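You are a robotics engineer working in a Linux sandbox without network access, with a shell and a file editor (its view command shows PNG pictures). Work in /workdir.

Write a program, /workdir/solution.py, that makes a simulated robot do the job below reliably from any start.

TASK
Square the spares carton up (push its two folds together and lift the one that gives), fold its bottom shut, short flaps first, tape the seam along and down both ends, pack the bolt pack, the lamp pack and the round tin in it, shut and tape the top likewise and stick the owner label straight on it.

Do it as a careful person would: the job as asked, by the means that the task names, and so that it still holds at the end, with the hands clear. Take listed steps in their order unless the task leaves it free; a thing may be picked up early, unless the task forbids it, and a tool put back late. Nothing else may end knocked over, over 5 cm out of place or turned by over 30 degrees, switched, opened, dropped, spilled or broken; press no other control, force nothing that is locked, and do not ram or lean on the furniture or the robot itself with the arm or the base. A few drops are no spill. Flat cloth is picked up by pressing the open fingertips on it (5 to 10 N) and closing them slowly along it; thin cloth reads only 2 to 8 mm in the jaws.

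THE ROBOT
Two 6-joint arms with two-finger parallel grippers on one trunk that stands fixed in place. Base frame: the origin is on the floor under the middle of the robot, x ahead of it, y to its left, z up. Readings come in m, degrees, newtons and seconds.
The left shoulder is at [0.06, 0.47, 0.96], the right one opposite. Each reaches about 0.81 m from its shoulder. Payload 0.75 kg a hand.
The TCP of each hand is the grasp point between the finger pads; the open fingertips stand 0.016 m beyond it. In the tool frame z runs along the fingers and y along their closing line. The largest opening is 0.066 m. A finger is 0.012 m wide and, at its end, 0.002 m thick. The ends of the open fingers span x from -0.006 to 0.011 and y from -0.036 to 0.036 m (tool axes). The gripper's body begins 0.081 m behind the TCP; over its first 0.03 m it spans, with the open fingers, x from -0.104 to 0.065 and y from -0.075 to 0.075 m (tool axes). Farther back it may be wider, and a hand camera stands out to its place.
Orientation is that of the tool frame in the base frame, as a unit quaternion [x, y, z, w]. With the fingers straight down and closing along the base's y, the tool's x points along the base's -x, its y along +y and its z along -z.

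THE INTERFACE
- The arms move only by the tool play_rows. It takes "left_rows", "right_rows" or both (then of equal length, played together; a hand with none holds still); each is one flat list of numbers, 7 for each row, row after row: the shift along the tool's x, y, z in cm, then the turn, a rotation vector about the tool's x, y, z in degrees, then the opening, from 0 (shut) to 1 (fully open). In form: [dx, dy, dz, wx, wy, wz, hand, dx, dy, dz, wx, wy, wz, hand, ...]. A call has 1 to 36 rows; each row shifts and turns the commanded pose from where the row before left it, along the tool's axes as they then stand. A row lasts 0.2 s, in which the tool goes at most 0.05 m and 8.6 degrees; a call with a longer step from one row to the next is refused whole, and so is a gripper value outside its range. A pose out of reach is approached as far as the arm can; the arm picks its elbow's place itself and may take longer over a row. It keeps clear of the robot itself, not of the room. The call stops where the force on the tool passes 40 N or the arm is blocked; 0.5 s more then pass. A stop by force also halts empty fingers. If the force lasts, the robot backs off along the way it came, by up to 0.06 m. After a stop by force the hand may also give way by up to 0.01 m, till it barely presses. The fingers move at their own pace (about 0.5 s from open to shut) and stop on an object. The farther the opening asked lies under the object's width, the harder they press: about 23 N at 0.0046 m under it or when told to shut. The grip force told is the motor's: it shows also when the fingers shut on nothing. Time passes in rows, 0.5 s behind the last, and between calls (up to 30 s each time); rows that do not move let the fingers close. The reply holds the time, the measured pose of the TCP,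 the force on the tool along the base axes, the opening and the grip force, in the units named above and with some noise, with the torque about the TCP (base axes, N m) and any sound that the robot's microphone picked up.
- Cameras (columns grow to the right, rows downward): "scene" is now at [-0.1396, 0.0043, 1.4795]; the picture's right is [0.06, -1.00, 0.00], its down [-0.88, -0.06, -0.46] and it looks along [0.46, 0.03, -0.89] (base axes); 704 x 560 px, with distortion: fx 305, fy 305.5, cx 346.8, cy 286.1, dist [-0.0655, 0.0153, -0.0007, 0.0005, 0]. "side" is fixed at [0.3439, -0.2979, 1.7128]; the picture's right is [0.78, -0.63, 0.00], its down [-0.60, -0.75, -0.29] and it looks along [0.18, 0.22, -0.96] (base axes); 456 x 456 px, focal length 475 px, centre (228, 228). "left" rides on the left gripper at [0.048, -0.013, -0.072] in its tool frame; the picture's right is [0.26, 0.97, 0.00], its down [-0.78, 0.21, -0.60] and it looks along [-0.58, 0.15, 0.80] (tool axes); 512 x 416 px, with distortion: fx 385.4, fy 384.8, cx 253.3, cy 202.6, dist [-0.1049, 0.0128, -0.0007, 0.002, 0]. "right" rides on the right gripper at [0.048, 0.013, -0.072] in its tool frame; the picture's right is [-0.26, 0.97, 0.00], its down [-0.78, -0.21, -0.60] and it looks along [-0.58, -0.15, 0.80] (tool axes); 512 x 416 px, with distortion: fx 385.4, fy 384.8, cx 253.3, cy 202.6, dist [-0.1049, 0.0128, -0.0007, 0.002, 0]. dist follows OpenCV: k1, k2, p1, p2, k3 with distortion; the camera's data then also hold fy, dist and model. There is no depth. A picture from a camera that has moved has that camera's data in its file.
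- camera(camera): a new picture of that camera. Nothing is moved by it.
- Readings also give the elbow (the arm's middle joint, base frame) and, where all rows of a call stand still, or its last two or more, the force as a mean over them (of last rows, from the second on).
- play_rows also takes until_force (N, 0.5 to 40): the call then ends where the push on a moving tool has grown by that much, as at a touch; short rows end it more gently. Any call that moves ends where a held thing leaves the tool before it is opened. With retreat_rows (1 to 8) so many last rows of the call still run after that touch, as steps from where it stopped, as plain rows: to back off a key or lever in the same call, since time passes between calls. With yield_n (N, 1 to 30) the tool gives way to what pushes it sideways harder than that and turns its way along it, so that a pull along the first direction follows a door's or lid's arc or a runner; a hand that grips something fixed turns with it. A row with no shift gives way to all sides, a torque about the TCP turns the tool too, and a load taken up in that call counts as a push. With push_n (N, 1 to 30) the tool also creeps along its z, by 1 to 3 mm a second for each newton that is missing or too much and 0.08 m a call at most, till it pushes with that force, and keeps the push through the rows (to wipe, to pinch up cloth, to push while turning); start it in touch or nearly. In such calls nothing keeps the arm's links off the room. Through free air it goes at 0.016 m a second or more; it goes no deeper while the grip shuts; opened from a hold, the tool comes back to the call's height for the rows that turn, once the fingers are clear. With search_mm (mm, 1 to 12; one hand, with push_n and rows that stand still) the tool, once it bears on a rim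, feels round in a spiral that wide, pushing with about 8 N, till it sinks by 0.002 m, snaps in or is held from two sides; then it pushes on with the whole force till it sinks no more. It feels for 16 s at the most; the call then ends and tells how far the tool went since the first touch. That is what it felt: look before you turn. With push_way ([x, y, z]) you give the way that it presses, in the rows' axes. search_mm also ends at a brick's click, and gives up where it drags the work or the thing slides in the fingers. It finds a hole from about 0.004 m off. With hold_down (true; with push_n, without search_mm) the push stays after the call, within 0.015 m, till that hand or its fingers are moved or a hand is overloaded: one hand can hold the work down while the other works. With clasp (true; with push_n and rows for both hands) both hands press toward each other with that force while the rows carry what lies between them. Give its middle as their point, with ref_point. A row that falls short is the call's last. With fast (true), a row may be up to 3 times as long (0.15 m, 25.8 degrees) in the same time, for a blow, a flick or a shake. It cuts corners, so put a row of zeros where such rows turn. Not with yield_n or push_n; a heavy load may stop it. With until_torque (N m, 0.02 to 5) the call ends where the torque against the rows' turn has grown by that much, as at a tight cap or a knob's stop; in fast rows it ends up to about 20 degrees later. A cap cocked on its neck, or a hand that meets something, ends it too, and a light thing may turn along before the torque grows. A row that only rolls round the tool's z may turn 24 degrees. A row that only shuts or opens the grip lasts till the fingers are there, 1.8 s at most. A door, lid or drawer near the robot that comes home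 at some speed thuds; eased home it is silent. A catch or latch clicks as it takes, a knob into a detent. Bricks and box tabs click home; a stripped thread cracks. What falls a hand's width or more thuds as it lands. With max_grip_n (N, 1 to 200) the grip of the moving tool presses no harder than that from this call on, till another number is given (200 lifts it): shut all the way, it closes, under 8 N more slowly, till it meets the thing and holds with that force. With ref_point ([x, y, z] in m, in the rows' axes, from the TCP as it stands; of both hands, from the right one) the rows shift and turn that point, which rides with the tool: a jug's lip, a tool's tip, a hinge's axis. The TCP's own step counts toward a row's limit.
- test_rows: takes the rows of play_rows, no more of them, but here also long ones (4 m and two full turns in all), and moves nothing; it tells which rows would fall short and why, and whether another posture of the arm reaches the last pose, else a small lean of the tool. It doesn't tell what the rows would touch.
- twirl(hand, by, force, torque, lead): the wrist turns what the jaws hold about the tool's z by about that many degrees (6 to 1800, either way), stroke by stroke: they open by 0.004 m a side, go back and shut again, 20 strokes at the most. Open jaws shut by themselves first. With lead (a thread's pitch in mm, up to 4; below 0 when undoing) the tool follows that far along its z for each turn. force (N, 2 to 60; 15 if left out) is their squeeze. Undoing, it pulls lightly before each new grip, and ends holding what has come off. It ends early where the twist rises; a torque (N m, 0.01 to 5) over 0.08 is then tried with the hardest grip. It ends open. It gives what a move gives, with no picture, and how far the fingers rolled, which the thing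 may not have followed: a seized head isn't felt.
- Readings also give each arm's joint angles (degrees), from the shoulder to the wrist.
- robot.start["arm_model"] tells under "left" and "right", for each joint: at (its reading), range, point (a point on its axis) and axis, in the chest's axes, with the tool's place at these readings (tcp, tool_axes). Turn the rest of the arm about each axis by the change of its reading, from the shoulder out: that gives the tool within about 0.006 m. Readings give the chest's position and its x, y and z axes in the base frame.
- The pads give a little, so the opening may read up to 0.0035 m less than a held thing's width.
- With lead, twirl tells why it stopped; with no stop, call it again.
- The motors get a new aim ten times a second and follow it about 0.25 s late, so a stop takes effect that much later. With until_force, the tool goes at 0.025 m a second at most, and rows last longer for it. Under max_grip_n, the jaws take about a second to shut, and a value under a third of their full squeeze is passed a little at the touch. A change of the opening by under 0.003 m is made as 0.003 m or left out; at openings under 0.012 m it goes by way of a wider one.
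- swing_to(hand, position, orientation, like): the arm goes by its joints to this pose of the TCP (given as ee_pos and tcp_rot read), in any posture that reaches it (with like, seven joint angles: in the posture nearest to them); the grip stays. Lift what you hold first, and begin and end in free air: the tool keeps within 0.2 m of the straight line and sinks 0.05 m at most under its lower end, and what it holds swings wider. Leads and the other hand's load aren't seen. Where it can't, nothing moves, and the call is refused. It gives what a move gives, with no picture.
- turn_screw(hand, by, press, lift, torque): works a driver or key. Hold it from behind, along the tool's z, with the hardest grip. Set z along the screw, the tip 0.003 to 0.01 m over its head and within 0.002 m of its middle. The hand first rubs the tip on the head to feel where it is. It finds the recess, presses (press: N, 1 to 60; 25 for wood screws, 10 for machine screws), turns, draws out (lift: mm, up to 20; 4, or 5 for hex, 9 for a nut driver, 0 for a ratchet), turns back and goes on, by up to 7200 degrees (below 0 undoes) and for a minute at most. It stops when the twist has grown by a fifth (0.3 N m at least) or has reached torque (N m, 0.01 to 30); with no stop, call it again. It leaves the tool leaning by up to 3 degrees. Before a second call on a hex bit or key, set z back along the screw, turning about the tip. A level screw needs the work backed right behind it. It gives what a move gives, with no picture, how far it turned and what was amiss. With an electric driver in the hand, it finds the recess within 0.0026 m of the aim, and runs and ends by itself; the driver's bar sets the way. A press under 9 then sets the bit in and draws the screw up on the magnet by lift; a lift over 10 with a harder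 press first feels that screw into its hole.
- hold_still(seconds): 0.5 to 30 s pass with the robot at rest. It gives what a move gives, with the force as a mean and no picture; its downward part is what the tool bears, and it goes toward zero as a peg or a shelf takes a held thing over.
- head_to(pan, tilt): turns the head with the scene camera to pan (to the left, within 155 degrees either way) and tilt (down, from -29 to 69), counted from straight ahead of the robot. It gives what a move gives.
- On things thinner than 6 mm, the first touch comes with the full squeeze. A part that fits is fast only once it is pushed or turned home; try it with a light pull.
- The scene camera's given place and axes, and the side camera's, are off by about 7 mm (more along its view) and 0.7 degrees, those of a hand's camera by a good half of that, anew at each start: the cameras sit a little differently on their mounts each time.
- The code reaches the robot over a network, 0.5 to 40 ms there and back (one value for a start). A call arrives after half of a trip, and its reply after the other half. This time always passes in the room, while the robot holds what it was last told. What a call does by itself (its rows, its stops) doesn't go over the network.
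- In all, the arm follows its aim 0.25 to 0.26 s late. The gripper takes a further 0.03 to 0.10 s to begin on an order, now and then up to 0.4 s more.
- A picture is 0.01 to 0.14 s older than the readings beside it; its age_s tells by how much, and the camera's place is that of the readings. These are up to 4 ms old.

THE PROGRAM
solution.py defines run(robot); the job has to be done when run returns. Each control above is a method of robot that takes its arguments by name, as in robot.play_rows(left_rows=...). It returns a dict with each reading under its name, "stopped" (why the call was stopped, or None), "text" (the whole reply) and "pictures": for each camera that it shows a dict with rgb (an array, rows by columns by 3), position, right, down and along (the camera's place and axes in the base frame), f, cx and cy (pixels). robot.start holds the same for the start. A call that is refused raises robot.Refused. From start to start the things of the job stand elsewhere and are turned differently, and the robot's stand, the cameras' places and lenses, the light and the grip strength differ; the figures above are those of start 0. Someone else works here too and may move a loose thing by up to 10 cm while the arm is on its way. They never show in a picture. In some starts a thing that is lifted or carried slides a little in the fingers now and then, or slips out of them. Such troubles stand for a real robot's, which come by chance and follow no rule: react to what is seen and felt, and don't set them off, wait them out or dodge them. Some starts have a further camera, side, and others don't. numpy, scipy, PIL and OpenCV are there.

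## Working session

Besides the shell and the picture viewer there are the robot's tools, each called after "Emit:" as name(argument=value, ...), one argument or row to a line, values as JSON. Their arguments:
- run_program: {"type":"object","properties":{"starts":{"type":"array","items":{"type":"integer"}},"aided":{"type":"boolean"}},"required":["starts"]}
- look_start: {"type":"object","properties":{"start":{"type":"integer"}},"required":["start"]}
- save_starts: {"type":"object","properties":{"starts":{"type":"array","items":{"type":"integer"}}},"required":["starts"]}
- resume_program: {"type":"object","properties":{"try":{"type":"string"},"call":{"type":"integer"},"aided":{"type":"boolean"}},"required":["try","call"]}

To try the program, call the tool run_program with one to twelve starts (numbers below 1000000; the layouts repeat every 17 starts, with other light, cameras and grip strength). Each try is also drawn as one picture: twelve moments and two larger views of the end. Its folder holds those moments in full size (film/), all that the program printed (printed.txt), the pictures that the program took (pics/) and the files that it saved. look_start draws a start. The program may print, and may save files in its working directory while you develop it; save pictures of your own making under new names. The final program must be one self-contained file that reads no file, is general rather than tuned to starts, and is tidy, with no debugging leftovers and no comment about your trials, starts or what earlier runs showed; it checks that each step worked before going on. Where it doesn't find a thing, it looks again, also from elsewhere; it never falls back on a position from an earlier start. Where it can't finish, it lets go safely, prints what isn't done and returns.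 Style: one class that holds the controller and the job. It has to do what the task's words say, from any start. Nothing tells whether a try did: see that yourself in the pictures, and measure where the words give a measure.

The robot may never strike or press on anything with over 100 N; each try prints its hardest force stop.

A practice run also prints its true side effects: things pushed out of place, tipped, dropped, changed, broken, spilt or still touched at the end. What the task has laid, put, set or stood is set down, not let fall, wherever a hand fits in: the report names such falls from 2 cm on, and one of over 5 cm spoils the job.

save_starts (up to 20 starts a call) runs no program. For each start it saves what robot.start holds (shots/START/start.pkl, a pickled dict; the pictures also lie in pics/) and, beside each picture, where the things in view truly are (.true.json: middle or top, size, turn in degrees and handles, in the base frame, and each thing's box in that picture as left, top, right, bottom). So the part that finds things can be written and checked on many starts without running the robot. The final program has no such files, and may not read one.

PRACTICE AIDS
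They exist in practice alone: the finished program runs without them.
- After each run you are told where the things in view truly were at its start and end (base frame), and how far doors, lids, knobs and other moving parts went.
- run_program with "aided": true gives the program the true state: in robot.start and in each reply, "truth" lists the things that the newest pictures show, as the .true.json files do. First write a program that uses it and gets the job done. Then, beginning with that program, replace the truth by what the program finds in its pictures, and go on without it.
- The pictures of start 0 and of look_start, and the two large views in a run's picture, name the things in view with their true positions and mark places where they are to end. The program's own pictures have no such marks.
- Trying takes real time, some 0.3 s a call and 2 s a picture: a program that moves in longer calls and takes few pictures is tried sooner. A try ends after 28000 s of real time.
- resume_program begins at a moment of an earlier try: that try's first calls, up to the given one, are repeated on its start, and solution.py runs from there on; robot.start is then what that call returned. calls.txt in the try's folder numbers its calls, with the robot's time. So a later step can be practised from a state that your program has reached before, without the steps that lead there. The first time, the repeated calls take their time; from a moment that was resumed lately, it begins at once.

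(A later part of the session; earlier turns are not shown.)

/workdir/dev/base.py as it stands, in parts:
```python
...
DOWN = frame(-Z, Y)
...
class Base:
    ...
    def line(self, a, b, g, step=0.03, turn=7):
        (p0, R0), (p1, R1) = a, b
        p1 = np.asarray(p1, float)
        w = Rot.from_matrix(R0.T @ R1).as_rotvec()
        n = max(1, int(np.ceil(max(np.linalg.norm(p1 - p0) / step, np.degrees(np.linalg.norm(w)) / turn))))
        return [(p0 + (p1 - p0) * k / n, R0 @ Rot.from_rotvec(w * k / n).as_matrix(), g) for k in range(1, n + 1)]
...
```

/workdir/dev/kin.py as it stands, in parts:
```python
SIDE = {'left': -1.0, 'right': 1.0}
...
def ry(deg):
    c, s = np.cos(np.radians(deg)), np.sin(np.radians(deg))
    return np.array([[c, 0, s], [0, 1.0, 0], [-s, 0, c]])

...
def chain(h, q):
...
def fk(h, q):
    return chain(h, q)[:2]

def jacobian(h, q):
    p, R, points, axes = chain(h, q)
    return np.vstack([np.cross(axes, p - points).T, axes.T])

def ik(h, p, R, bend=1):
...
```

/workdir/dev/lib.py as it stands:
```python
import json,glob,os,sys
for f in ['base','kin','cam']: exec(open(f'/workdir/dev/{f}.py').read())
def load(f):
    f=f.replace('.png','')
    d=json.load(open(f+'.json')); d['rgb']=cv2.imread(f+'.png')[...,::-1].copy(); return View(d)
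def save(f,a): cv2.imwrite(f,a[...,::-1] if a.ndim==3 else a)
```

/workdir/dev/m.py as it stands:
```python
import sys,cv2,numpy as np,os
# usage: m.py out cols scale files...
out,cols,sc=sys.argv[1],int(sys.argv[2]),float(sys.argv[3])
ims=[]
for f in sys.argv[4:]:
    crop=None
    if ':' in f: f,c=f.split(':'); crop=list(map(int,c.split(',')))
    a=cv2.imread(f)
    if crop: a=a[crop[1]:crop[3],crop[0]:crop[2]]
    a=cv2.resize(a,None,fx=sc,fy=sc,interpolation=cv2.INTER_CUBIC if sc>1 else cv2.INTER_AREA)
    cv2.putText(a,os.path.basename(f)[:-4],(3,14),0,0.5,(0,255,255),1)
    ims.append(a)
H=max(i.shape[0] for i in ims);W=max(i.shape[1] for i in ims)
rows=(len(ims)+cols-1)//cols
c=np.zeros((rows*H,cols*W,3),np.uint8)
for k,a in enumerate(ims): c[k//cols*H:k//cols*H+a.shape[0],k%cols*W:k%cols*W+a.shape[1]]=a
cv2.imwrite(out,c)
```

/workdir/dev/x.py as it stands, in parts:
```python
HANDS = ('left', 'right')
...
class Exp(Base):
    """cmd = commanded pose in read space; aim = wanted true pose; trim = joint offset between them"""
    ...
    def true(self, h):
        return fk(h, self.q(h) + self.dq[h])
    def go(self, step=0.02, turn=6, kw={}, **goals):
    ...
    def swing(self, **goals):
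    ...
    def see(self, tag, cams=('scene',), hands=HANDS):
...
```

Emit:
run_program(
  starts=[1],
  aided=true,
)

```text
start 1: the program ran to its end; ended at 55 s after 38 calls; force stops 1, the hardest at 50 N; side effects: spares carton left is still touched; picture: runs/004_start1/film.png
truly, at the start (base frame, m): spares carton middle [0.445, 0.05, 0.722], turned -90.0 degrees; bolt pack middle [0.424, 0.384, 0.737], turned -80.0 degrees; spares carton inside top [0.4, 0.05, 0.808], turned -90.0 degrees; lamp pack middle [0.333, -0.32, 0.74], turned -93.0 degrees; round tin middle [0.318, 0.305, 0.735], turned -167.0 degrees; owner label middle [0.485, 0.265, 0.795], turned -90.0 degrees; spares carton back bottom flap middle [0.351, -0.12, 0.732], turned to 0.0 degrees (shut 90.0, open 0.0); label feeder middle [0.511, 0.265, 0.757], turned -90.0 degrees; spares carton left bottom flap middle [0.355, 0.085, 0.729], turned to 0.0 degrees (shut 90.0, open 0.0); spares carton left wall middle [0.445, 0.085, 0.729], turned to 2.0 degrees (shut 90.0, open 0.0); spares carton front bottom flap middle [0.351, 0.05, 0.722], turned to 0.0 degrees (shut 90.0, open 0.0); spares carton back wall middle [0.445, -0.12, 0.732], turned to 178.0 degrees (shut 90.0, open 0.0); spares carton left top flap middle [0.535, 0.085, 0.729], turned to 0.0 degrees (shut 90.0, open 0.0); spares carton front top flap middle [0.539, 0.05, 0.722], turned to 0.0 degrees (shut 90.0, open 0.0); spares carton back top flap middle [0.539, -0.12, 0.732], turned to 0.0 degrees (shut 90.0, open 0.0)
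truly, at the end (base frame, m): spares carton middle [0.448, -0.006, 0.722], turned -90.0 degrees; bolt pack middle [0.424, 0.384, 0.737], turned -80.0 degrees; spares carton inside top [0.404, -0.006, 0.808], turned -90.0 degrees; lamp pack middle [0.332, -0.343, 0.74], turned -90.0 degrees; round tin middle [0.318, 0.305, 0.735], turned -167.0 degrees; owner label middle [0.487, 0.269, 0.795], turned -90.0 degrees; spares carton left wall middle [0.448, 0.029, 0.729], turned to 2.0 degrees (shut 90.0, open 0.0); spares carton left bottom flap middle [0.359, 0.029, 0.729], turned to -0.6 degrees (shut 90.0, open 0.0); spares carton left top flap middle [0.538, 0.029, 0.728], turned to 0.1 degrees (shut 90.0, open 0.0); spares carton front bottom flap middle [0.355, -0.006, 0.722], turned to 0.5 degrees (shut 90.0, open 0.0); spares carton front top flap middle [0.542, -0.006, 0.722], turned to 0.2 degrees (shut 90.0, open 0.0); spares carton back wall middle [0.448, -0.176, 0.732], turned to 178.0 degrees (shut 90.0, open 0.0); spares carton back bottom flap middle [0.354, -0.176, 0.732], turned to 0.1 degrees (shut 90.0, open 0.0); spares carton back top flap middle [0.542, -0.176, 0.732], turned to -0.3 degrees (shut 90.0, open 0.0); red tape gun middle [0.519, -0.371, 0.749], turned 10.0 degrees; label feeder middle [0.513, 0.269, 0.757], turned -90.0 degrees
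truly, parts that move: spares carton back bottom flap turns from 90 (shut) to 0 (open) degrees: 0 at the start, 0 to 0.1 on the way, 0.1 at the end; spares carton left bottom flap turns from 90 (shut) to 0 (open) degrees: 0 at the start, -0.6 to 0 on the way, -0.6 at the end; spares carton left wall turns from 90 (shut) to 0 (open) degrees: 2 at the start, 2 to 2 on the way, 2 at the end; spares carton front bottom flap turns from 90 (shut) to 0 (open) degrees: 0 at the start, 0 to 0.5 on the way, 0.5 at the end; spares carton back wall turns from 90 (shut) to 0 (open) degrees: 178 at the start, 178 to 178 on the way, 178 at the end; spares carton left top flap turns from 90 (shut) to 0 (open) degrees: 0 at the start, 0 to 0.1 on the way, 0.1 at the end; spares carton front top flap turns from 90 (shut) to 0 (open) degrees: 0 at the start, 0 to 0.4 on the way, 0.2 at the end; spares carton back top flap turns from 90 (shut) to 0 (open) degrees: 0 at the start, -0.3 to 0 on the way, -0.3 at the end
 0 0] F[-9 -5 9] w45 | C[0.445, 0.05, 0.722] y-90.0 t0 bw178 fb0 ft0 lb0 lt0 lw2 rt-0 rw2
push t33.2 L[442 175 737] e[-3 10 -1] F[-12 9 21] w45 R[ 451 -254 739] e[ 6 -15 0] F[-5 -9 9] w46 | C[0.445, 0.05, 0.722] y-90.0 t0 bt0 bw178 fb0 lb0 lt0 lw2 rt-0 rw2
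a5 t34.4 L[443 174 737] e[-2 14 -1] F[-8 6 24] w45 R[ 445 -250 740] e[ 0 -7 -13] F[ 8 -1 -6] w46 | C[0.445, 0.052, 0.723] y-91.0 t1 bt0 bw178 fb0 lb0 lt0 lw2 rt-0 rw2
a10 t35.5 L[444 173 737] e[-1 17 -2] F[-8 7 26] w44 R[ 446 -253 754] e[ 1 -8 -12] F[ 8 0 -6] w46 | C[0.446, 0.05, 0.728] y-91.0 t2 bt0 bw178 fb0 lb0 lt0 lw2 rt-0 rw2
a20 t37.1 L[447 170 738] e[ 2 24 -2] F[-11 12 27] w44 R[ 447 -256 780] e[ 2 -9 -12] F[ 9 -2 -5] w46 | C[0.449, 0.045, 0.736] y-91.0 t6 bt0 bw178 fb0 lb0 lt0 lw2 rt-0 rw2
a30 t38.5 L[451 166 739] e[ 6 30 -3] F[-11 16 27] w45 R[ 450 -259 802] e[ 5 -14 -12] F[ 6 -4 -4] w46 | C[0.452, 0.041, 0.744] y-91.0 t9 bt0 bw178 fb-0 lb0 lt0 lw2 rt-0 rw2
STOP stopped in row 5 (left hand): the force on the tool passed its limit at 50 N (the readings are from after the stop); the commanded pose is now the measured one
a45 t40.1 L[454 159 745] e[0 0 0] F[-8 4 12] w46 R[ 455 -265 823] e[0 0 0] F[-2 -2 0] w46 | C[0.453, 0.034, 0.748] y-90.0 t12 bw178 fb0 ft0 lb0 lt-0 lw2 rt-0 rw2 stops so far: 1, the hardest at 50 N stopped in row 5 (left hand): the force on the tool passed its limit at 50 N (the readings are from after the stop); the commanded pose is now the measured one
a60 t42.6 L[454 110 748] e[9 3 3] F[3 1 5] w46 R[ 443 -219 850] e[ -2 0 -10] F[ 4 1 -4] w46 | C[0.452, 0.017, 0.722] y-90.0 t0 bb0 bt-0 bw178 fb0 ft0 lb-1 lt0 lw2 rt0 rw2 stops so far: 1, the hardest at 50 N
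a75 t44.0 L[450 92 748] e[ 5 -1 2] F[ 2 -1 4] w46 R[ 444 -201 866] e[-1 0 -2] F[-4 -2 1] w46 | C[0.449, 0.003, 0.722] y-90.0 t0 bb0 bt-0 bw178 fb0 ft0 lb-1 lt0 lw2 rt0 rw2 stops so far: 1, the hardest at 50 N
a90 t45.3 L[448 77 747] e[ 3 -1 1] F[-2 2 6] w46 R[ 444 -183 866] e[-1 1 -1] F[-5 -2 3] w46 | C[0.448, -0.006, 0.722] y-90.0 t0 bb0 bt-0 bw178 fb0 ft0 lb-1 lt0 lw2 rt0 rw2 stops so far: 1, the hardest at 50 N
rel t49.2 L[448 77 747] e[ 3 -1 1] F[-2 2 6] w46 R[ 444 -259 861] e[-1 5 -6] F[ 7 2 -4] w46 | C[0.448, -0.006, 0.722] y-90.0 t0 bb0 bt-0 bw178 fb0 ft0 lb-1 lt0 lw2 rt0 rw2 stops so far: 1, the hardest at 50 N
rel t54.8 L[448 76 747] e[ 3 -1 1] F[-1 0 6] w46 R[ 444 -259 861] e[-1 5 -6] F[ 6 2 -4] w46 | C[0.448, -0.006, 0.722] y-90.0 t0 bb0 bt-0 bw178 fb0 ft0 lb-1 lt0 lw2 rt0 rw2 stops so far: 1, the hardest at 50 N
```

```bash
cd /workdir; head -5 runs/004_start1/printed.txt; P=runs/004_start1/pics; ls $P/*.png | tr '\n' ' '; python3 dev/m.py v/a.png 4 0.9 $(ls $P/*.png | grep -v -e 000_ -e scene | head -8)
```

```text
grip t15.3 L[446 163 952] e[1 3 2] F[-8 5 -2] w66 R[ 446 -16 1016] e[ 0 -3 -1] F[-8 -6 -1] w66 | C[0.445, 0.05, 0.722] y-90.0 t0 bb0 bt0 bw178 fb0 ft0 lb0 lt0 lw2
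grip t19.1 L[446 161 950] e[1 1 0] F[0 1 1] w0 R[ 446 -15 1017] e[ 0 -2 0] F[-6 -6 0] w66 | C[0.445, 0.05, 0.722] y-90.0 t0 bb0 bt0 bw178 fb0 ft0 lb0 lt0 lw2
above t27.7 L[446 180 756] e[ 1 -5 5] F[-1 -1 3] w46 R[ 447 -265 758] e[2 4 6] F[1 0 3] w46 | C[0.445, 0.05, 0.722] y-90.0 t0 bb0 bt0 bw178 fb0 ft0 lb0 lt0 lw2
above t29.2 L[447 180 755] e[ 2 -5 4] F[ 2 -5 9] w46 R[ 445 -268 751] e[ 0 1 -1] F[0 0 1] w46 | C[0.445, 0.05, 0.722] y-90.0 t0 bb0 bt0 bw178 fb0 ft0 lb0 lt0 lw2
down t31.0 L[442 176 736] e[-3 -9 -1] F[ 3 -8 11] w47 R[ 443 -269 739] e[-2 0 0] F[-9 -5 9] w45 | C[0.445, 0.05, 0.722] y-90.0 t0 bw178 fb0 ft0 lb0 lt0 lw2 rt-0 rw2
runs/004_start1/pics/000_left.png runs/004_start1/pics/000_right.png runs/004_start1/pics/000_scene.png runs/004_start1/pics/000_side.png runs/004_start1/pics/006_right.png runs/004_start1/pics/009_right.png runs/004_start1/pics/019_scene.png runs/004_start1/pics/020_left.png runs/004_start1/pics/021_right.png runs/004_start1/pics/022_side.png runs/004_start1/pics/024_side.png runs/004_start1/pics/027_side.png runs/004_start1/pics/030_side.png runs/004_start1/pics/032_side.png runs/004_start1/pics/036_side.png runs/004_start1/pics/039_side.png runs/004_start1/pics/042_side.png runs/004_start1/pics/043_scene.png runs/004_start1/pics/046_side.png 
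```

View /workdir/v/a.png

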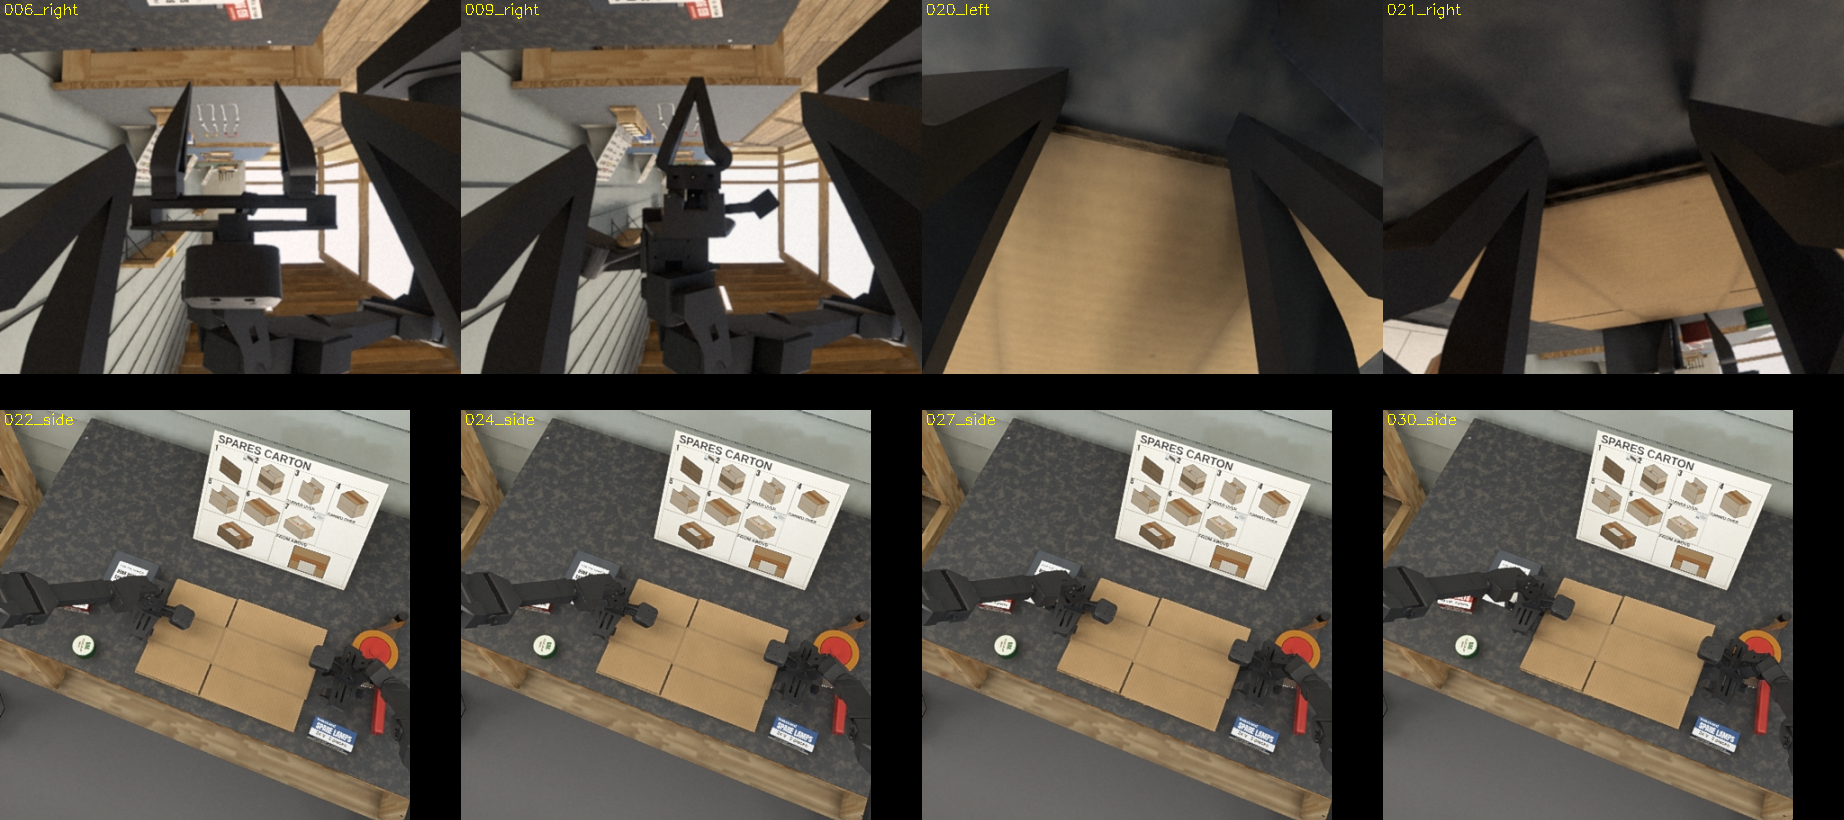

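```bash
cd /workdir; cat > dev/e4.py <<'E'
def run(robot):
    b = Exp(robot)
    log = []
    b.go(left=([0.35, 0.35, 1.0], DOWN), right=([0.35, -0.35, 1.0], DOWN))
    for k, q in enumerate([[20, -15, 125, 0, 70, 20], [25, 40, 50, 10, 70, -30], [15, 0, 110, 80, 70, 90]]):
        q = np.array(q, float)
        b.swing(**{h: fk(h, q) for h in HANDS})
        for a in list(np.arange(0, 1.6, .3)) + list(np.arange(1.2, -1.6, -.3)) + list(np.arange(-1.2, 1.6, .3)) + [6, 0, -6, 0]:
            b.go(**{h: fk(h, q + a) for h in HANDS})
            log.append((k, a, dict(b.cmd), {n: v for n, v in b.last.items() if n not in ('pictures', 'truth')}))
    pickle.dump(log, open('log.pkl', 'wb'))
E
./mk dev/e4.py
```

```text
(no output)
```

Emit:
run_program(
  starts=[1],
  aided=true,
)

```text
start 1: the program ran to its end; ended at 106 s after 96 calls; force stops 0; side effects: none; picture: runs/005_start1/film.png
truly, at the start (base frame, m): spares carton middle [0.445, 0.05, 0.722], turned -90.0 degrees; bolt pack middle [0.424, 0.384, 0.737], turned -80.0 degrees; spares carton inside top [0.4, 0.05, 0.808], turned -90.0 degrees; lamp pack middle [0.333, -0.32, 0.74], turned -93.0 degrees; round tin middle [0.318, 0.305, 0.735], turned -167.0 degrees; owner label middle [0.485, 0.265, 0.795], turned -90.0 degrees; spares carton back bottom flap middle [0.351, -0.12, 0.732], turned to 0.0 degrees (shut 90.0, open 0.0); label feeder middle [0.511, 0.265, 0.757], turned -90.0 degrees; spares carton left bottom flap middle [0.355, 0.085, 0.729], turned to 0.0 degrees (shut 90.0, open 0.0); spares carton left wall middle [0.445, 0.085, 0.729], turned to 2.0 degrees (shut 90.0, open 0.0); spares carton front bottom flap middle [0.351, 0.05, 0.722], turned to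 0.0 degrees (shut 90.0, open 0.0); spares carton back wall middle [0.445, -0.12, 0.732], turned to 178.0 degrees (shut 90.0, open 0.0); spares carton left top flap middle [0.535, 0.085, 0.729], turned to 0.0 degrees (shut 90.0, open 0.0); spares carton front top flap middle [0.539, 0.05, 0.722], turned to 0.0 degrees (shut 90.0, open 0.0); spares carton back top flap middle [0.539, -0.12, 0.732], turned to 0.0 degrees (shut 90.0, open 0.0)
truly, at the end (base frame, m): spares carton middle [0.445, 0.05, 0.722], turned -90.0 degrees; bolt pack middle [0.424, 0.384, 0.737], turned -80.0 degrees; spares carton inside top [0.4, 0.05, 0.808], turned -90.0 degrees; lamp pack middle [0.333, -0.32, 0.74], turned -93.0 degrees; round tin middle [0.318, 0.305, 0.735], turned -167.0 degrees; owner label middle [0.485, 0.265, 0.795], turned -90.0 degrees; label feeder middle [0.511, 0.265, 0.757], turned -90.0 degrees; spares carton back bottom flap middle [0.351, -0.12, 0.732], turned to 0.0 degrees (shut 90.0, open 0.0); spares carton back wall middle [0.445, -0.12, 0.732], turned to 178.0 degrees (shut 90.0, open 0.0); spares carton left bottom flap middle [0.355, 0.085, 0.729], turned to 0.0 degrees (shut 90.0, open 0.0); spares carton left wall middle [0.445, 0.085, 0.729], turned to 2.0 degrees (shut 90.0, open 0.0); spares carton back top flap middle [0.539, -0.12, 0.732], turned to 0.0 degrees (shut 90.0, open 0.0); spares carton front bottom flap middle [0.351, 0.05, 0.722], turned to 0.0 degrees (shut 90.0, open 0.0); spares carton left top flap middle [0.535, 0.085, 0.729], turned to 0.0 degrees (shut 90.0, open 0.0); red tape gun middle [0.519, -0.371, 0.749], turned 10.0 degrees; spares carton front top flap middle [0.539, 0.05, 0.722], turned to 0.0 degrees (shut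 90.0, open 0.0)
truly, parts that move: spares carton back bottom flap turns from 90 (shut) to 0 (open) degrees: 0 at the start, 0 to 0 on the way, 0 at the end; spares carton left bottom flap turns from 90 (shut) to 0 (open) degrees: 0 at the start, 0 to 0 on the way, 0 at the end; spares carton left wall turns from 90 (shut) to 0 (open) degrees: 2 at the start, 2 to 2 on the way, 2 at the end; spares carton front bottom flap turns from 90 (shut) to 0 (open) degrees: 0 at the start, 0 to 0 on the way, 0 at the end; spares carton back wall turns from 90 (shut) to 0 (open) degrees: 178 at the start, 178 to 178 on the way, 178 at the end; spares carton left top flap turns from 90 (shut) to 0 (open) degrees: 0 at the start, 0 to 0 on the way, 0 at the end; spares carton front top flap turns from 90 (shut) to 0 (open) degrees: 0 at the start, 0 to 0 on the way, 0 at the end; spares carton back top flap turns from 90 (shut) to 0 (open) degrees: 0 at the start, 0 to 0 on the way, 0 at the end
```

```bash
cd /workdir; python3 -c "import matplotlib; print(matplotlib.__version__)"; cat > dev/fr2.py <<'E'
exec(open('/workdir/dev/lib.py').read())
log=pickle.load(open('runs/005_start1/log.pkl','rb'))
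im=np.full((4*250,6*250,3),255,np.uint8)
for ih,h in enumerate(('left','right')):
  for k in range(3):
    L=[l for l in log if l[0]==k]
    qc=np.array([ik(h,*l[2][h]) for l in L]); q=np.array([np.delete(l[3][h+'_joint angles'],2) for l in L])
    tau=np.array([jacobian(h,a).T@np.r_[l[3][h+'_force'],l[3][h+'_moment']] for a,l in zip(q,L)])
    e=qc-q; a=np.array([l[1] for l in L])
    print(h,k,'K',np.array([np.polyfit(np.radians(e[:,j]),-tau[:,j],1)[0] for j in range(6)]).round(1),'tau range',(np.ptp(tau,axis=0)/2).round(2),'mid',((tau.max(0)+tau.min(0))/2).round(2),'e half',(np.ptp(e,axis=0)/2).round(2),'e mid',((e.max(0)+e.min(0))/2).round(2))
    col=[(255,0,0),(0,160,0),(0,0,255)][k]
    for j in range(6):
        for r,(x,y) in enumerate([(a[:-4]*70,e[:-4,j]*55),(e[:,j]*55,-tau[:,j]*[25,20,25,100,100,500][j])]):
            o=np.array([j*250+125,(2*ih+r)*250+125]); P=(np.column_stack([x,-y])+o).astype(np.int32)
            cv2.line(im,tuple(o-[120,0]),tuple(o+[120,0]),(180,)*3);cv2.line(im,tuple(o-[0,120]),tuple(o+[0,120]),(180,)*3)
            cv2.polylines(im,[P],False,col,1)
save('v/a.png',im)
E
python3 dev/fr2.py
```

```text
left 0 K [ 17.8  99.1 116.   59.8  44.7  14.3] tau range [0.28 1.08 2.08 0.35 1.01 0.15] mid [-0.08  0.21 -0.26 -0.04 -0.29  0.  ] e half [0.5  0.65 0.8  0.35 0.5  0.65] e mid [ 0.09  0.04 -0.01 -0.48  0.02  0.38]
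left 1 K [ 42.2  84.3 101.6  15.4 118.1  15.6] tau range [1.   2.11 3.43 0.24 2.88 0.15] mid [ 0.15  0.3   0.24 -0.02 -0.08 -0.01] e half [0.45 1.15 0.9  0.35 0.5  0.45] e mid [ 0.04 -0.96  0.59 -0.08 -0.58 -0.22]
left 2 K [ 56.9 110.3 130.3 -66.2  20.1  16.3] tau range [1.06 1.48 1.45 0.59 0.96 0.15] mid [-0.18  0.52  0.17 -0.11 -0.41 -0.01] e half [0.35 0.8  0.7  0.55 0.4  0.65] e mid [ 0.14 -0.11 -0.11 -0.18 -0.18  0.08]
right 0 K [ 27.1 134.7 132.5  43.9  56.5  13.2] tau range [0.41 1.3  2.   0.42 0.8  0.14] mid [ 0.06  0.38 -0.09  0.03 -0.35 -0.01] e half [0.5  0.6  0.75 0.55 0.35 0.7 ] e mid [ 0.38  0.1  -0.4  -1.02  0.38  0.56]
right 1 K [ 21.2 105.8  52.9  11.5  68.1  13.5] tau range [1.07 2.4  3.49 0.39 2.71 0.15] mid [ 0.15  0.54  0.73 -0.05  0.58 -0.  ] e half [0.4  1.1  1.4  0.45 0.55 0.6 ] e mid [ 0.18 -0.7  -0.55 -0.82 -0.22  0.06]
right 2 K [ 66.7 123.1 120.  -80.7  15.8  19.4] tau range [0.86 1.69 1.72 0.69 0.63 0.16] mid [-0.23  0.28  0.05 -0.07 -0.45 -0.02] e half [0.4  0.65 0.75 0.4  0.45 0.5 ] e mid [ 0.28 -0.35 -0.6  -0.57 -0.42  0.56]Traceback (most recent call last):
  File "<string>", line 1, in <module>
    import matplotlib; print(matplotlib.__version__)
    ^^^^^^^^^^^^^^^^^
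ModuleNotFoundError: No module named 'matplotlib'
```

View /workdir/v/a.png

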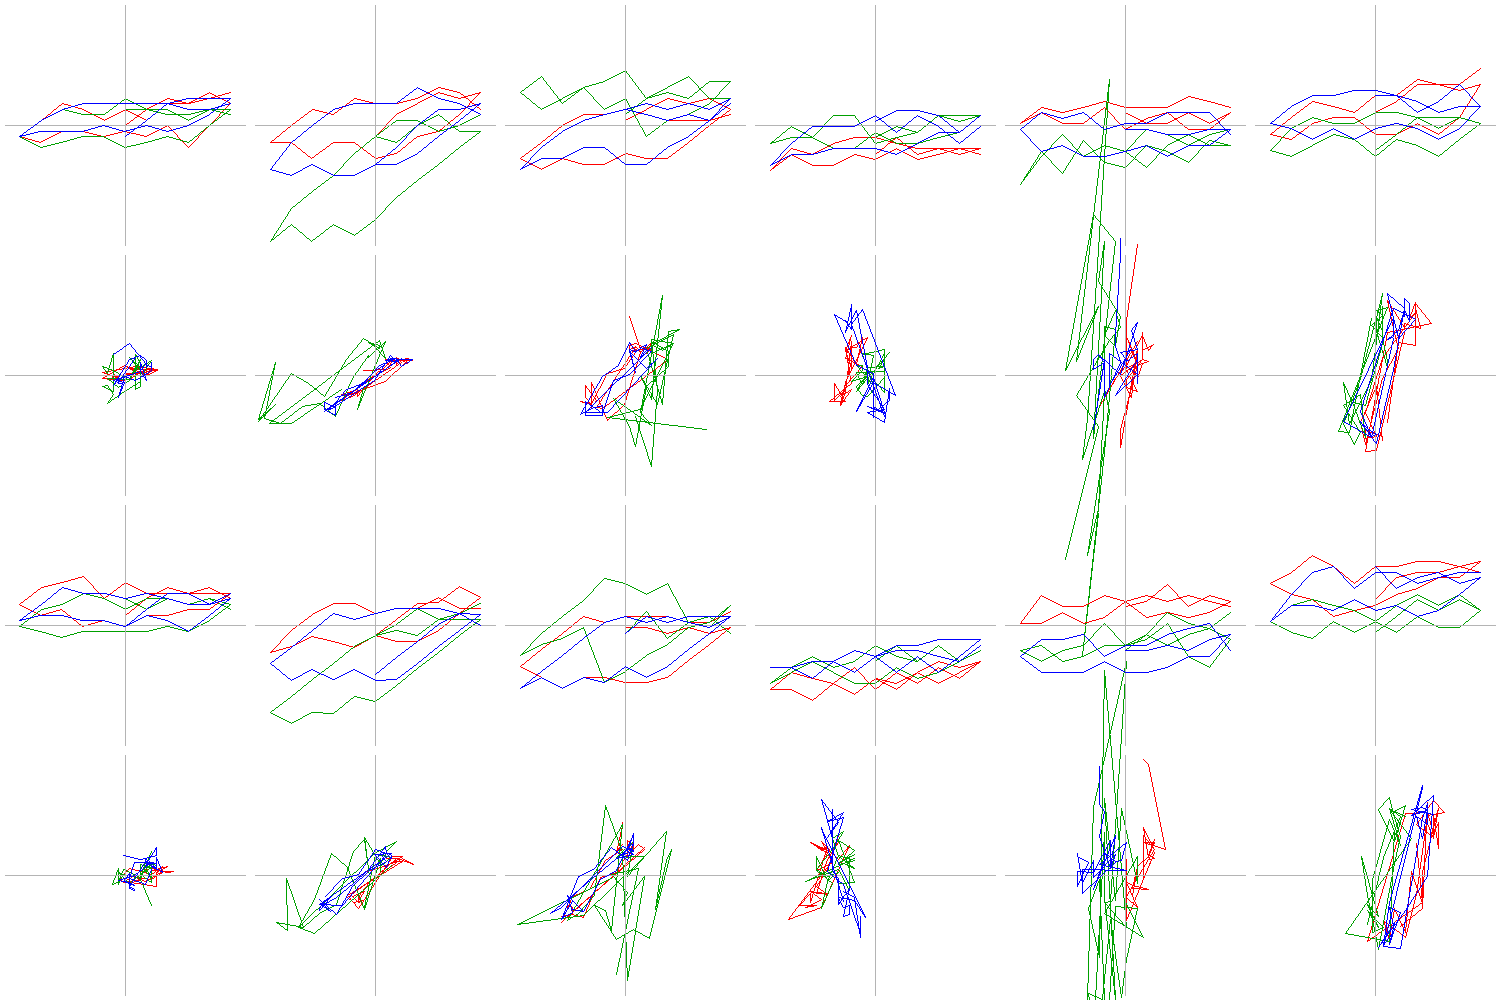

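```bash
cd /workdir; cat > dev/e4.py <<'E'
def run(robot):
    b = Exp(robot)
    log = []
    b.go(left=([0.35, 0.35, 1.0], DOWN), right=([0.35, -0.35, 1.0], DOWN))
    for h in HANDS:
        p = np.array([0.35, -0.45 * SIDE[h], 1.0])
        b.last = robot.swing_to(hand=h, position=list(p), orientation=[0, 1, 0, 0])
        b.cmd[h] = (p, DOWN); b.aim[h] = b.true(h)
    def rec(k): log.append((k, 0, dict(b.cmd), {n: v for n, v in b.last.items() if n not in ('pictures', 'truth')}))
    rng = np.random.default_rng(0)
    q0 = ik('left', *b.aim['left'])
    for k in range(40):
        while True:
            q = rng.uniform([0, -30, 25, -100, 25, -100], [55, 55, 140, 100, 105, 100])
            P = np.array([fk('left', q0 + (q - q0) * t)[0] for t in np.linspace(0, 1, 10)])
            if P[:, 2].min() > 0.89 and P[:, 2].max() < 1.1 and P[:, 1].min() > 0.14 and P[:, 0].max() < 0.6 and P[:, 0].min() > 0.26: break
        b.swing(**{h: fk(h, q) for h in HANDS}); rec(0)
        for i in range(2):
            q = q + rng.uniform(2, 3, 6) * rng.choice([-1, 1], 6)
            b.go(**{h: fk(h, q) for h in HANDS}, step=0.006); rec(1)
        q0 = q
    for R, x in [(DOWN, 0.36), (ry(-30) @ DOWN, 0.6)]:
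        P = {h: np.array([x, -0.53 * SIDE[h], 0.735]) for h in HANDS}
        b.swing(**{h: (P[h] + 0.2 * Z, R, 0) for h in HANDS})
        b.go(**{h: (P[h] + 0.02 * Z, R, 0) for h in HANDS}); rec(1)
        for d in [(0,0,6),(0,0,3),(0,0,0),(0,0,-3),(0,0,-6),(0,0,-9),(0,0,-12),(0,0,-15),(0,0,-18),(0,10,-18),(0,20,-18),(0,0,-18),(0,-10,-18),(0,-20,-18),(0,0,-18),(8,0,-18),(0,0,-18),(-8,0,-18),(0,0,-18),(0,0,-10)]:
            b.go(**{h: (P[h] + np.array(d) / 1000, R, 0) for h in HANDS}, step=0.005); rec(2)
            b.see(str(d), (), ['left'])
        b.go(**{h: (P[h] + 0.2 * Z, R, 0) for h in HANDS})
    pickle.dump(log, open('log.pkl', 'wb'))
    print('\n' * 3000)
E
./mk dev/e4.py
```

```text
(no output)
```

Emit:
run_program(
  starts=[1],
  aided=true,
)

```text
start 1: the simulator could not run this start; take another
```

```bash
cd /workdir; grep . runs/006_start1/printed.txt | cut -d'|' -f1 | paste - - ; cat > dev/fr2.py <<'E'
exec(open('/workdir/dev/lib.py').read())
def grav(h,q):
    p,R,pts,ax=chain(h,q)
    ms=[(0.8,(pts[1]+pts[2])/2,2),(0.75,(pts[2]+pts[3])/2,3),(0.75,pts[3]+0.09*R[:,2]-0.015*R[:,0],6)]
    t=np.zeros(6)
    for m,c,n in ms: t[:n]+=(np.cross(c-pts,[0,0,-9.81*m])*ax).sum(1)[:n]
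    return t
log=pickle.load(open('runs/006_start1/log.pkl','rb'))
for h in ('left','right'):
    L=log
    qc=np.array([ik(h,*l[2][h]) for l in L]); q=np.array([np.delete(l[3][h+'_joint angles'],2) for l in L])
    g=np.array([grav(h,a) for a in q]); e=qc-q; v=np.tanh(np.diff(qc,axis=0,prepend=qc[:1]-9)/1); k=np.array([l[0] for l in L])
    m=k<2; m[0]=False
    o=[]
    for j in range(6):
        A=np.column_stack([v[:,j],v[:,j]*abs(g[:,j]),g[:,j],np.ones(len(v))])[m]; c=np.linalg.lstsq(A,e[m,j],rcond=1e-6)[0]
        r=e[m,j]-A@c
        o.append(np.r_[c,r[k[m]==0].std(),r[k[m]==1].std()])
    print(h,' | '.join(n+str(r.round(2)) for n,r in zip(['fric','fg','grav','c','res','res'],np.array(o).T)))
    F=np.array([l[3][h+'_force'] for l in L]);M=np.array([l[3][h+'_moment'] for l in L])
    for name,fn in [('3dof',lambda J:np.linalg.pinv(J[:3].T)),('6dof',lambda J:np.linalg.inv(J.T)[:3])]+[(f'w{w},{l}',lambda J,w=w,l=l:(lambda A:np.linalg.solve(A@A.T+l*l*np.eye(6),A))(J*np.r_[1,1,1,w,w,w][:,None])[:3]) for w,l in [(1,.03),(1,.1),(.05,.03),(.02,.03)]]:
        A=np.vstack([np.hstack([-fn(jacobian(h,a))*np.radians(b),(fn(jacobian(h,a))@c)[:,None]]) for a,b,c in zip(q,e,g)])
        c=np.linalg.lstsq(A,F.ravel(),rcond=None)[0]; print('  ',name,c.round(2),(A@c-F.ravel()).std().round(2))
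E
python3 dev/fr2.py
```

```text
Traceback (most recent call last):
  File "/workdir/dev/fr2.py", line 8, in <module>
    log=pickle.load(open('runs/006_start1/log.pkl','rb'))
                    ~~~~^^^^^^^^^^^^^^^^^^^^^^^^^^^^^^^^
FileNotFoundError: [Errno 2] No such file or directory: 'runs/006_start1/log.pkl'
```

```bash
cd /workdir; ls runs runs/006* ; grep . runs/006*/printed.txt | tail -5; df -h . | tail -1
```

```text
runs:
002_start0
003_start0
003_start1
003_start6
004_start1
005_start1
006_start1

runs/006_start1:
pics
printed.txt
solution.py
states.pkl
/dev/vda        252G  1.5G   80G   2% /
```

Emit:
run_program(
  starts=[18],
  aided=true,
)

```text
start 18: the simulator could not run this start; take another
```

```bash
cd /workdir; ls -la --time-style=full-iso runs/005* runs/006* runs/007* | grep -v film; python3 - <<'E'
import pickle,glob
for f in sorted(glob.glob('/workdir/runs/00[67]*/states.pkl')):
    S=pickle.load(open(f,'rb')); k=sorted(S); print(f,len(k),k[-5:])
    c=pickle.loads(S[k[-1]]); print(c[1])
E
ps aux | head -20
```

```text
runs/005_start1:
total 1528
drwxr-xr-x  4 agent agent    4096 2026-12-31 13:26:03.707277384 +0000 .
drwxr-xr-x 10 agent agent    4096 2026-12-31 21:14:39.464304992 +0000 ..
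-rw-r--r--  1 agent agent    1909 1970-01-01 00:00:00.000000000 +0000 calls.txt
-rw-r--r--  1 agent agent  212148 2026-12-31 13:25:58.188003012 +0000 log.pkl
drwxr-xr-x  2 agent agent    4096 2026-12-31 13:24:55.461746911 +0000 pics
-rw-r--r--  1 agent agent       0 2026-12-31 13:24:55.431968222 +0000 printed.txt
-rw-r--r--  1 agent agent   12604 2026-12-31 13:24:55.147760379 +0000 solution.py
-rw-r--r--  1 agent agent   93453 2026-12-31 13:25:58.186679792 +0000 states.pkl

runs/006_start1:
total 36
drwxr-xr-x  4 agent agent  4096 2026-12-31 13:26:41.852602559 +0000 .
drwxr-xr-x 10 agent agent  4096 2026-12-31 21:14:39.464304992 +0000 ..
drwxr-xr-x  2 agent agent  4096 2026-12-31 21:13:19.648302075 +0000 .link
drwxr-xr-x  2 agent agent  4096 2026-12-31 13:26:39.674802569 +0000 pics
-rw-r--r--  1 agent agent     0 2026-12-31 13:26:39.642824061 +0000 printed.txt
-rw-r--r--  1 agent agent 13802 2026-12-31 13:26:39.368755597 +0000 solution.py
-rw-r--r--  1 agent agent  3894 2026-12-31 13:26:48.204785551 +0000 states.pkl

runs/007_start18:
total 36
drwxr-xr-x  4 agent agent  4096 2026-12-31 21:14:42.392305099 +0000 .
drwxr-xr-x 10 agent agent  4096 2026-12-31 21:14:39.464304992 +0000 ..
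drwxr-xr-x  2 agent agent  4096 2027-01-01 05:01:19.753328380 +0000 .link
drwxr-xr-x  2 agent agent  4096 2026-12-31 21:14:39.775156944 +0000 pics
-rw-r--r--  1 agent agent     0 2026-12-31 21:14:39.747778976 +0000 printed.txt
-rw-r--r--  1 agent agent 13802 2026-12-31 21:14:39.469414543 +0000 solution.py
-rw-r--r--  1 agent agent  3838 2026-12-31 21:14:50.917331530 +0000 states.pkl
/workdir/runs/006_start1/states.pkl 4 [3.4, 10.9, 13.0, 14.7]
{'left': (array([0.26315732, 0.21097922, 0.86097377]), array([[-0.98936698,  0.01415533, -0.14475018],
       [-0.01176278,  0.98420427,  0.17664538],
       [ 0.14496422,  0.17646977, -0.9735727 ]])), 'right': (array([ 0.26315732, -0.21097922,  0.86097377]), array([[-0.98936698, -0.01415533, -0.14475018],
       [ 0.01176278,  0.98420427, -0.17664538],
       [ 0.14496422, -0.17646977, -0.9735727 ]]))}
/workdir/runs/007_start18/states.pkl 4 [3.3, 10.8, 12.9, 14.7]
{'left': (array([0.26315732, 0.21097922, 0.86097377]), array([[-0.98936698,  0.01415533, -0.14475018],
       [-0.01176278,  0.98420427,  0.17664538],
       [ 0.14496422,  0.17646977, -0.9735727 ]])), 'right': (array([ 0.26315732, -0.21097922,  0.86097377]), array([[-0.98936698, -0.01415533, -0.14475018],
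       [ 0.01176278,  0.98420427, -0.17664538],
       [ 0.14496422, -0.17646977, -0.9735727 ]]))}
USER       PID %CPU %MEM    VSZ   RSS TTY      STAT START   TIME COMMAND
root         1  0.2  0.3  64828 12728 ?        S<Ll  2026   1:59 /process_api --firecracker-init --addr 0.0.0.0:2024 --max-ws-buffer-size 32768 --block-local-connections --log-vsock-port 5002 --control-vsock-port 5001 --listen-vsock-port 2024 --tcp-readiness-only --auth-required
root         2  0.0  0.0      0     0 ?        S     2026   0:00 [kthreadd]
root         3  0.0  0.0      0     0 ?        S     2026   0:00 [pool_workqueue_release]
root         4  0.0  0.0      0     0 ?        I<    2026   0:00 [kworker/R-rcu_gp]
root         5  0.0  0.0      0     0 ?        I<    2026   0:00 [kworker/R-sync_wq]
root         6  0.0  0.0      0     0 ?        I<    2026   0:00 [kworker/R-kvfree_rcu_reclaim]
root         7  0.0  0.0      0     0 ?        I<    2026   0:00 [kworker/R-slub_flushwq]
root         8  0.0  0.0      0     0 ?        I<    2026   0:00 [kworker/R-netns]
root        10  0.0  0.0      0     0 ?        I<    2026   0:00 [kworker/0:0H-kblockd]
root        13  0.0  0.0      0     0 ?        I<    2026   0:00 [kworker/R-mm_percpu_wq]
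root        14  0.0  0.0      0     0 ?        S     2026   0:00 [ksoftirqd/0]
root        15  0.0  0.0      0     0 ?        I     2026   0:02 [rcu_preempt]
root        16  0.0  0.0      0     0 ?        S     2026   0:00 [rcu_exp_par_gp_kthread_worker/0]
root        17  0.0  0.0      0     0 ?        S     2026   0:00 [rcu_exp_gp_kthread_worker]
root        18  0.0  0.0      0     0 ?        S     2026   0:00 [migration/0]
root        19  0.0  0.0      0     0 ?        I<    2026   0:00 [kworker/R-vmap_drain]
root        20  0.0  0.0      0     0 ?        I<    2026   0:00 [kworker/R-vmap_drain_helpers]
root        21  0.0  0.0      0     0 ?        S     2026   0:00 [cpuhp/0]
root        22  0.0  0.0      0     0 ?        S     2026   0:00 [cpuhp/1]
```

```bash
cd /workdir
cat > dev/dog.py <<'E'
import faulthandler as _fh, sys as _sys
_fh.dump_traceback_later(900, exit=True, file=_sys.__stderr__)
E
cat > mk <<'E'
#!/bin/bash
cd /workdir; cat dev/dog.py dev/base.py dev/kin.py dev/cam.py dev/x.py "$@" > solution.py; python3 -m py_compile solution.py; grep -n "while " solution.py
E
python3 - <<'E'
s=open('/workdir/dev/e4.py').read()
s=s.replace("while True:","for _ in range(3000):").replace("        b.swing(**{h: fk(h, q) for h in HANDS}); rec(0)","        else: raise SystemExit('no posture')\n        q0 = q\n        b.swing(**{h: fk(h, q) for h in HANDS}); rec(0)").replace("rec(1)\n        q0 = q\n","rec(1)\n").replace("> 0.89","> 0.93").replace("range(40)","range(25)")
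open('/workdir/dev/e4.py','w').write(s)
E
./mk dev/e4.py; sed -n 10,26p dev/e4.py; sed 's/900/2/' dev/dog.py > /tmp/t.py; echo "for i in range(10**10): pass" >> /tmp/t.py; time timeout 20 python3 /tmp/t.py
```

```text
    rng = np.random.default_rng(0)
    q0 = ik('left', *b.aim['left'])
    for k in range(25):
        for _ in range(3000):
            q = rng.uniform([0, -30, 25, -100, 25, -100], [55, 55, 140, 100, 105, 100])
            P = np.array([fk('left', q0 + (q - q0) * t)[0] for t in np.linspace(0, 1, 10)])
            if P[:, 2].min() > 0.93 and P[:, 2].max() < 1.1 and P[:, 1].min() > 0.14 and P[:, 0].max() < 0.6 and P[:, 0].min() > 0.26: break
        else: raise SystemExit('no posture')
        q0 = q
        b.swing(**{h: fk(h, q) for h in HANDS}); rec(0)
        for i in range(2):
            q = q + rng.uniform(2, 3, 6) * rng.choice([-1, 1], 6)
            b.go(**{h: fk(h, q) for h in HANDS}, step=0.006); rec(1)
    for R, x in [(DOWN, 0.36), (ry(-30) @ DOWN, 0.6)]:
        P = {h: np.array([x, -0.53 * SIDE[h], 0.735]) for h in HANDS}
        b.swing(**{h: (P[h] + 0.2 * Z, R, 0) for h in HANDS})
        b.go(**{h: (P[h] + 0.02 * Z, R, 0) for h in HANDS}); rec(1)Timeout (0:00:02)!
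Thread 0x00007fa896363780 (most recent call first):
  File "/tmp/t.py", line 3 in <module>

real	0m2.028s
user	0m1.983s
sys	0m0.003s
```

```bash
cd /workdir; cat > dev/dog.py <<'E'
import faulthandler as _fh, sys as _sys, signal as _sig
_LIMIT = 600
_fh.dump_traceback_later(_LIMIT + 60, exit=True, file=_sys.__stderr__)
def _late(*a):
    raise TimeoutError('watchdog')
_sig.signal(_sig.SIGALRM, _late); _sig.alarm(_LIMIT)
E
sed -i "s/raise SystemExit/raise RuntimeError/" dev/e4.py; ./mk dev/e4.py; sed -i 's/006_start1/008_start1/' dev/fr2.py
```

```text
(no output)
```

Emit:
run_program(
  starts=[1],
  aided=true,
)

```text
start 1: the program ran to its end; ended at 369 s after 138 calls; force stops 15, the hardest at 56 N; side effects: none; picture: runs/008_start1/film.png
truly, at the start (base frame, m): spares carton middle [0.445, 0.05, 0.722], turned -90.0 degrees; bolt pack middle [0.424, 0.384, 0.737], turned -80.0 degrees; spares carton inside top [0.4, 0.05, 0.808], turned -90.0 degrees; lamp pack middle [0.333, -0.32, 0.74], turned -93.0 degrees; round tin middle [0.318, 0.305, 0.735], turned -167.0 degrees; owner label middle [0.485, 0.265, 0.795], turned -90.0 degrees; spares carton back bottom flap middle [0.351, -0.12, 0.732], turned to 0.0 degrees (shut 90.0, open 0.0); label feeder middle [0.511, 0.265, 0.757], turned -90.0 degrees; spares carton left bottom flap middle [0.355, 0.085, 0.729], turned to 0.0 degrees (shut 90.0, open 0.0); spares carton left wall middle [0.445, 0.085, 0.729], turned to 2.0 degrees (shut 90.0, open 0.0); spares carton front bottom flap middle [0.351, 0.05, 0.722], turned to 0.0 degrees (shut 90.0, open 0.0); spares carton back wall middle [0.445, -0.12, 0.732], turned to 178.0 degrees (shut 90.0, open 0.0); spares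 carton left top flap middle [0.535, 0.085, 0.729], turned to 0.0 degrees (shut 90.0, open 0.0); spares carton front top flap middle [0.539, 0.05, 0.722], turned to 0.0 degrees (shut 90.0, open 0.0); spares carton back top flap middle [0.539, -0.12, 0.732], turned to 0.0 degrees (shut 90.0, open 0.0)
truly, at the end (base frame, m): spares carton middle [0.445, 0.05, 0.722], turned -90.0 degrees; bolt pack middle [0.424, 0.384, 0.737], turned -80.0 degrees; spares carton inside top [0.4, 0.05, 0.808], turned -90.0 degrees; lamp pack middle [0.333, -0.32, 0.74], turned -93.0 degrees; round tin middle [0.318, 0.305, 0.735], turned -167.0 degrees; owner label middle [0.485, 0.265, 0.795], turned -90.0 degrees; red tape gun middle [0.519, -0.371, 0.749], turned 10.0 degrees; label feeder middle [0.511, 0.265, 0.757], turned -90.0 degrees
truly, parts that move: spares carton back bottom flap turns from 90 (shut) to 0 (open) degrees: 0 at the start, 0 to 0 on the way, 0 at the end; spares carton left bottom flap turns from 90 (shut) to 0 (open) degrees: 0 at the start, 0 to 0 on the way, 0 at the end; spares carton left wall turns from 90 (shut) to 0 (open) degrees: 2 at the start, 2 to 2 on the way, 2 at the end; spares carton front bottom flap turns from 90 (shut) to 0 (open) degrees: 0 at the start, 0 to 0 on the way, 0 at the end; spares carton back wall turns from 90 (shut) to 0 (open) degrees: 178 at the start, 178 to 178 on the way, 178 at the end; spares carton left top flap turns from 90 (shut) to 0 (open) degrees: 0 at the start, 0 to 0 on the way, 0 at the end; spares carton front top flap turns from 90 (shut) to 0 (open) degrees: 0 at the start, 0 to 0 on the way, 0 at the end; spares carton back top flap turns from 90 (shut) to 0 (open) degrees: 0 at the start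, 0 to 0 on the way, 0 at the end
```

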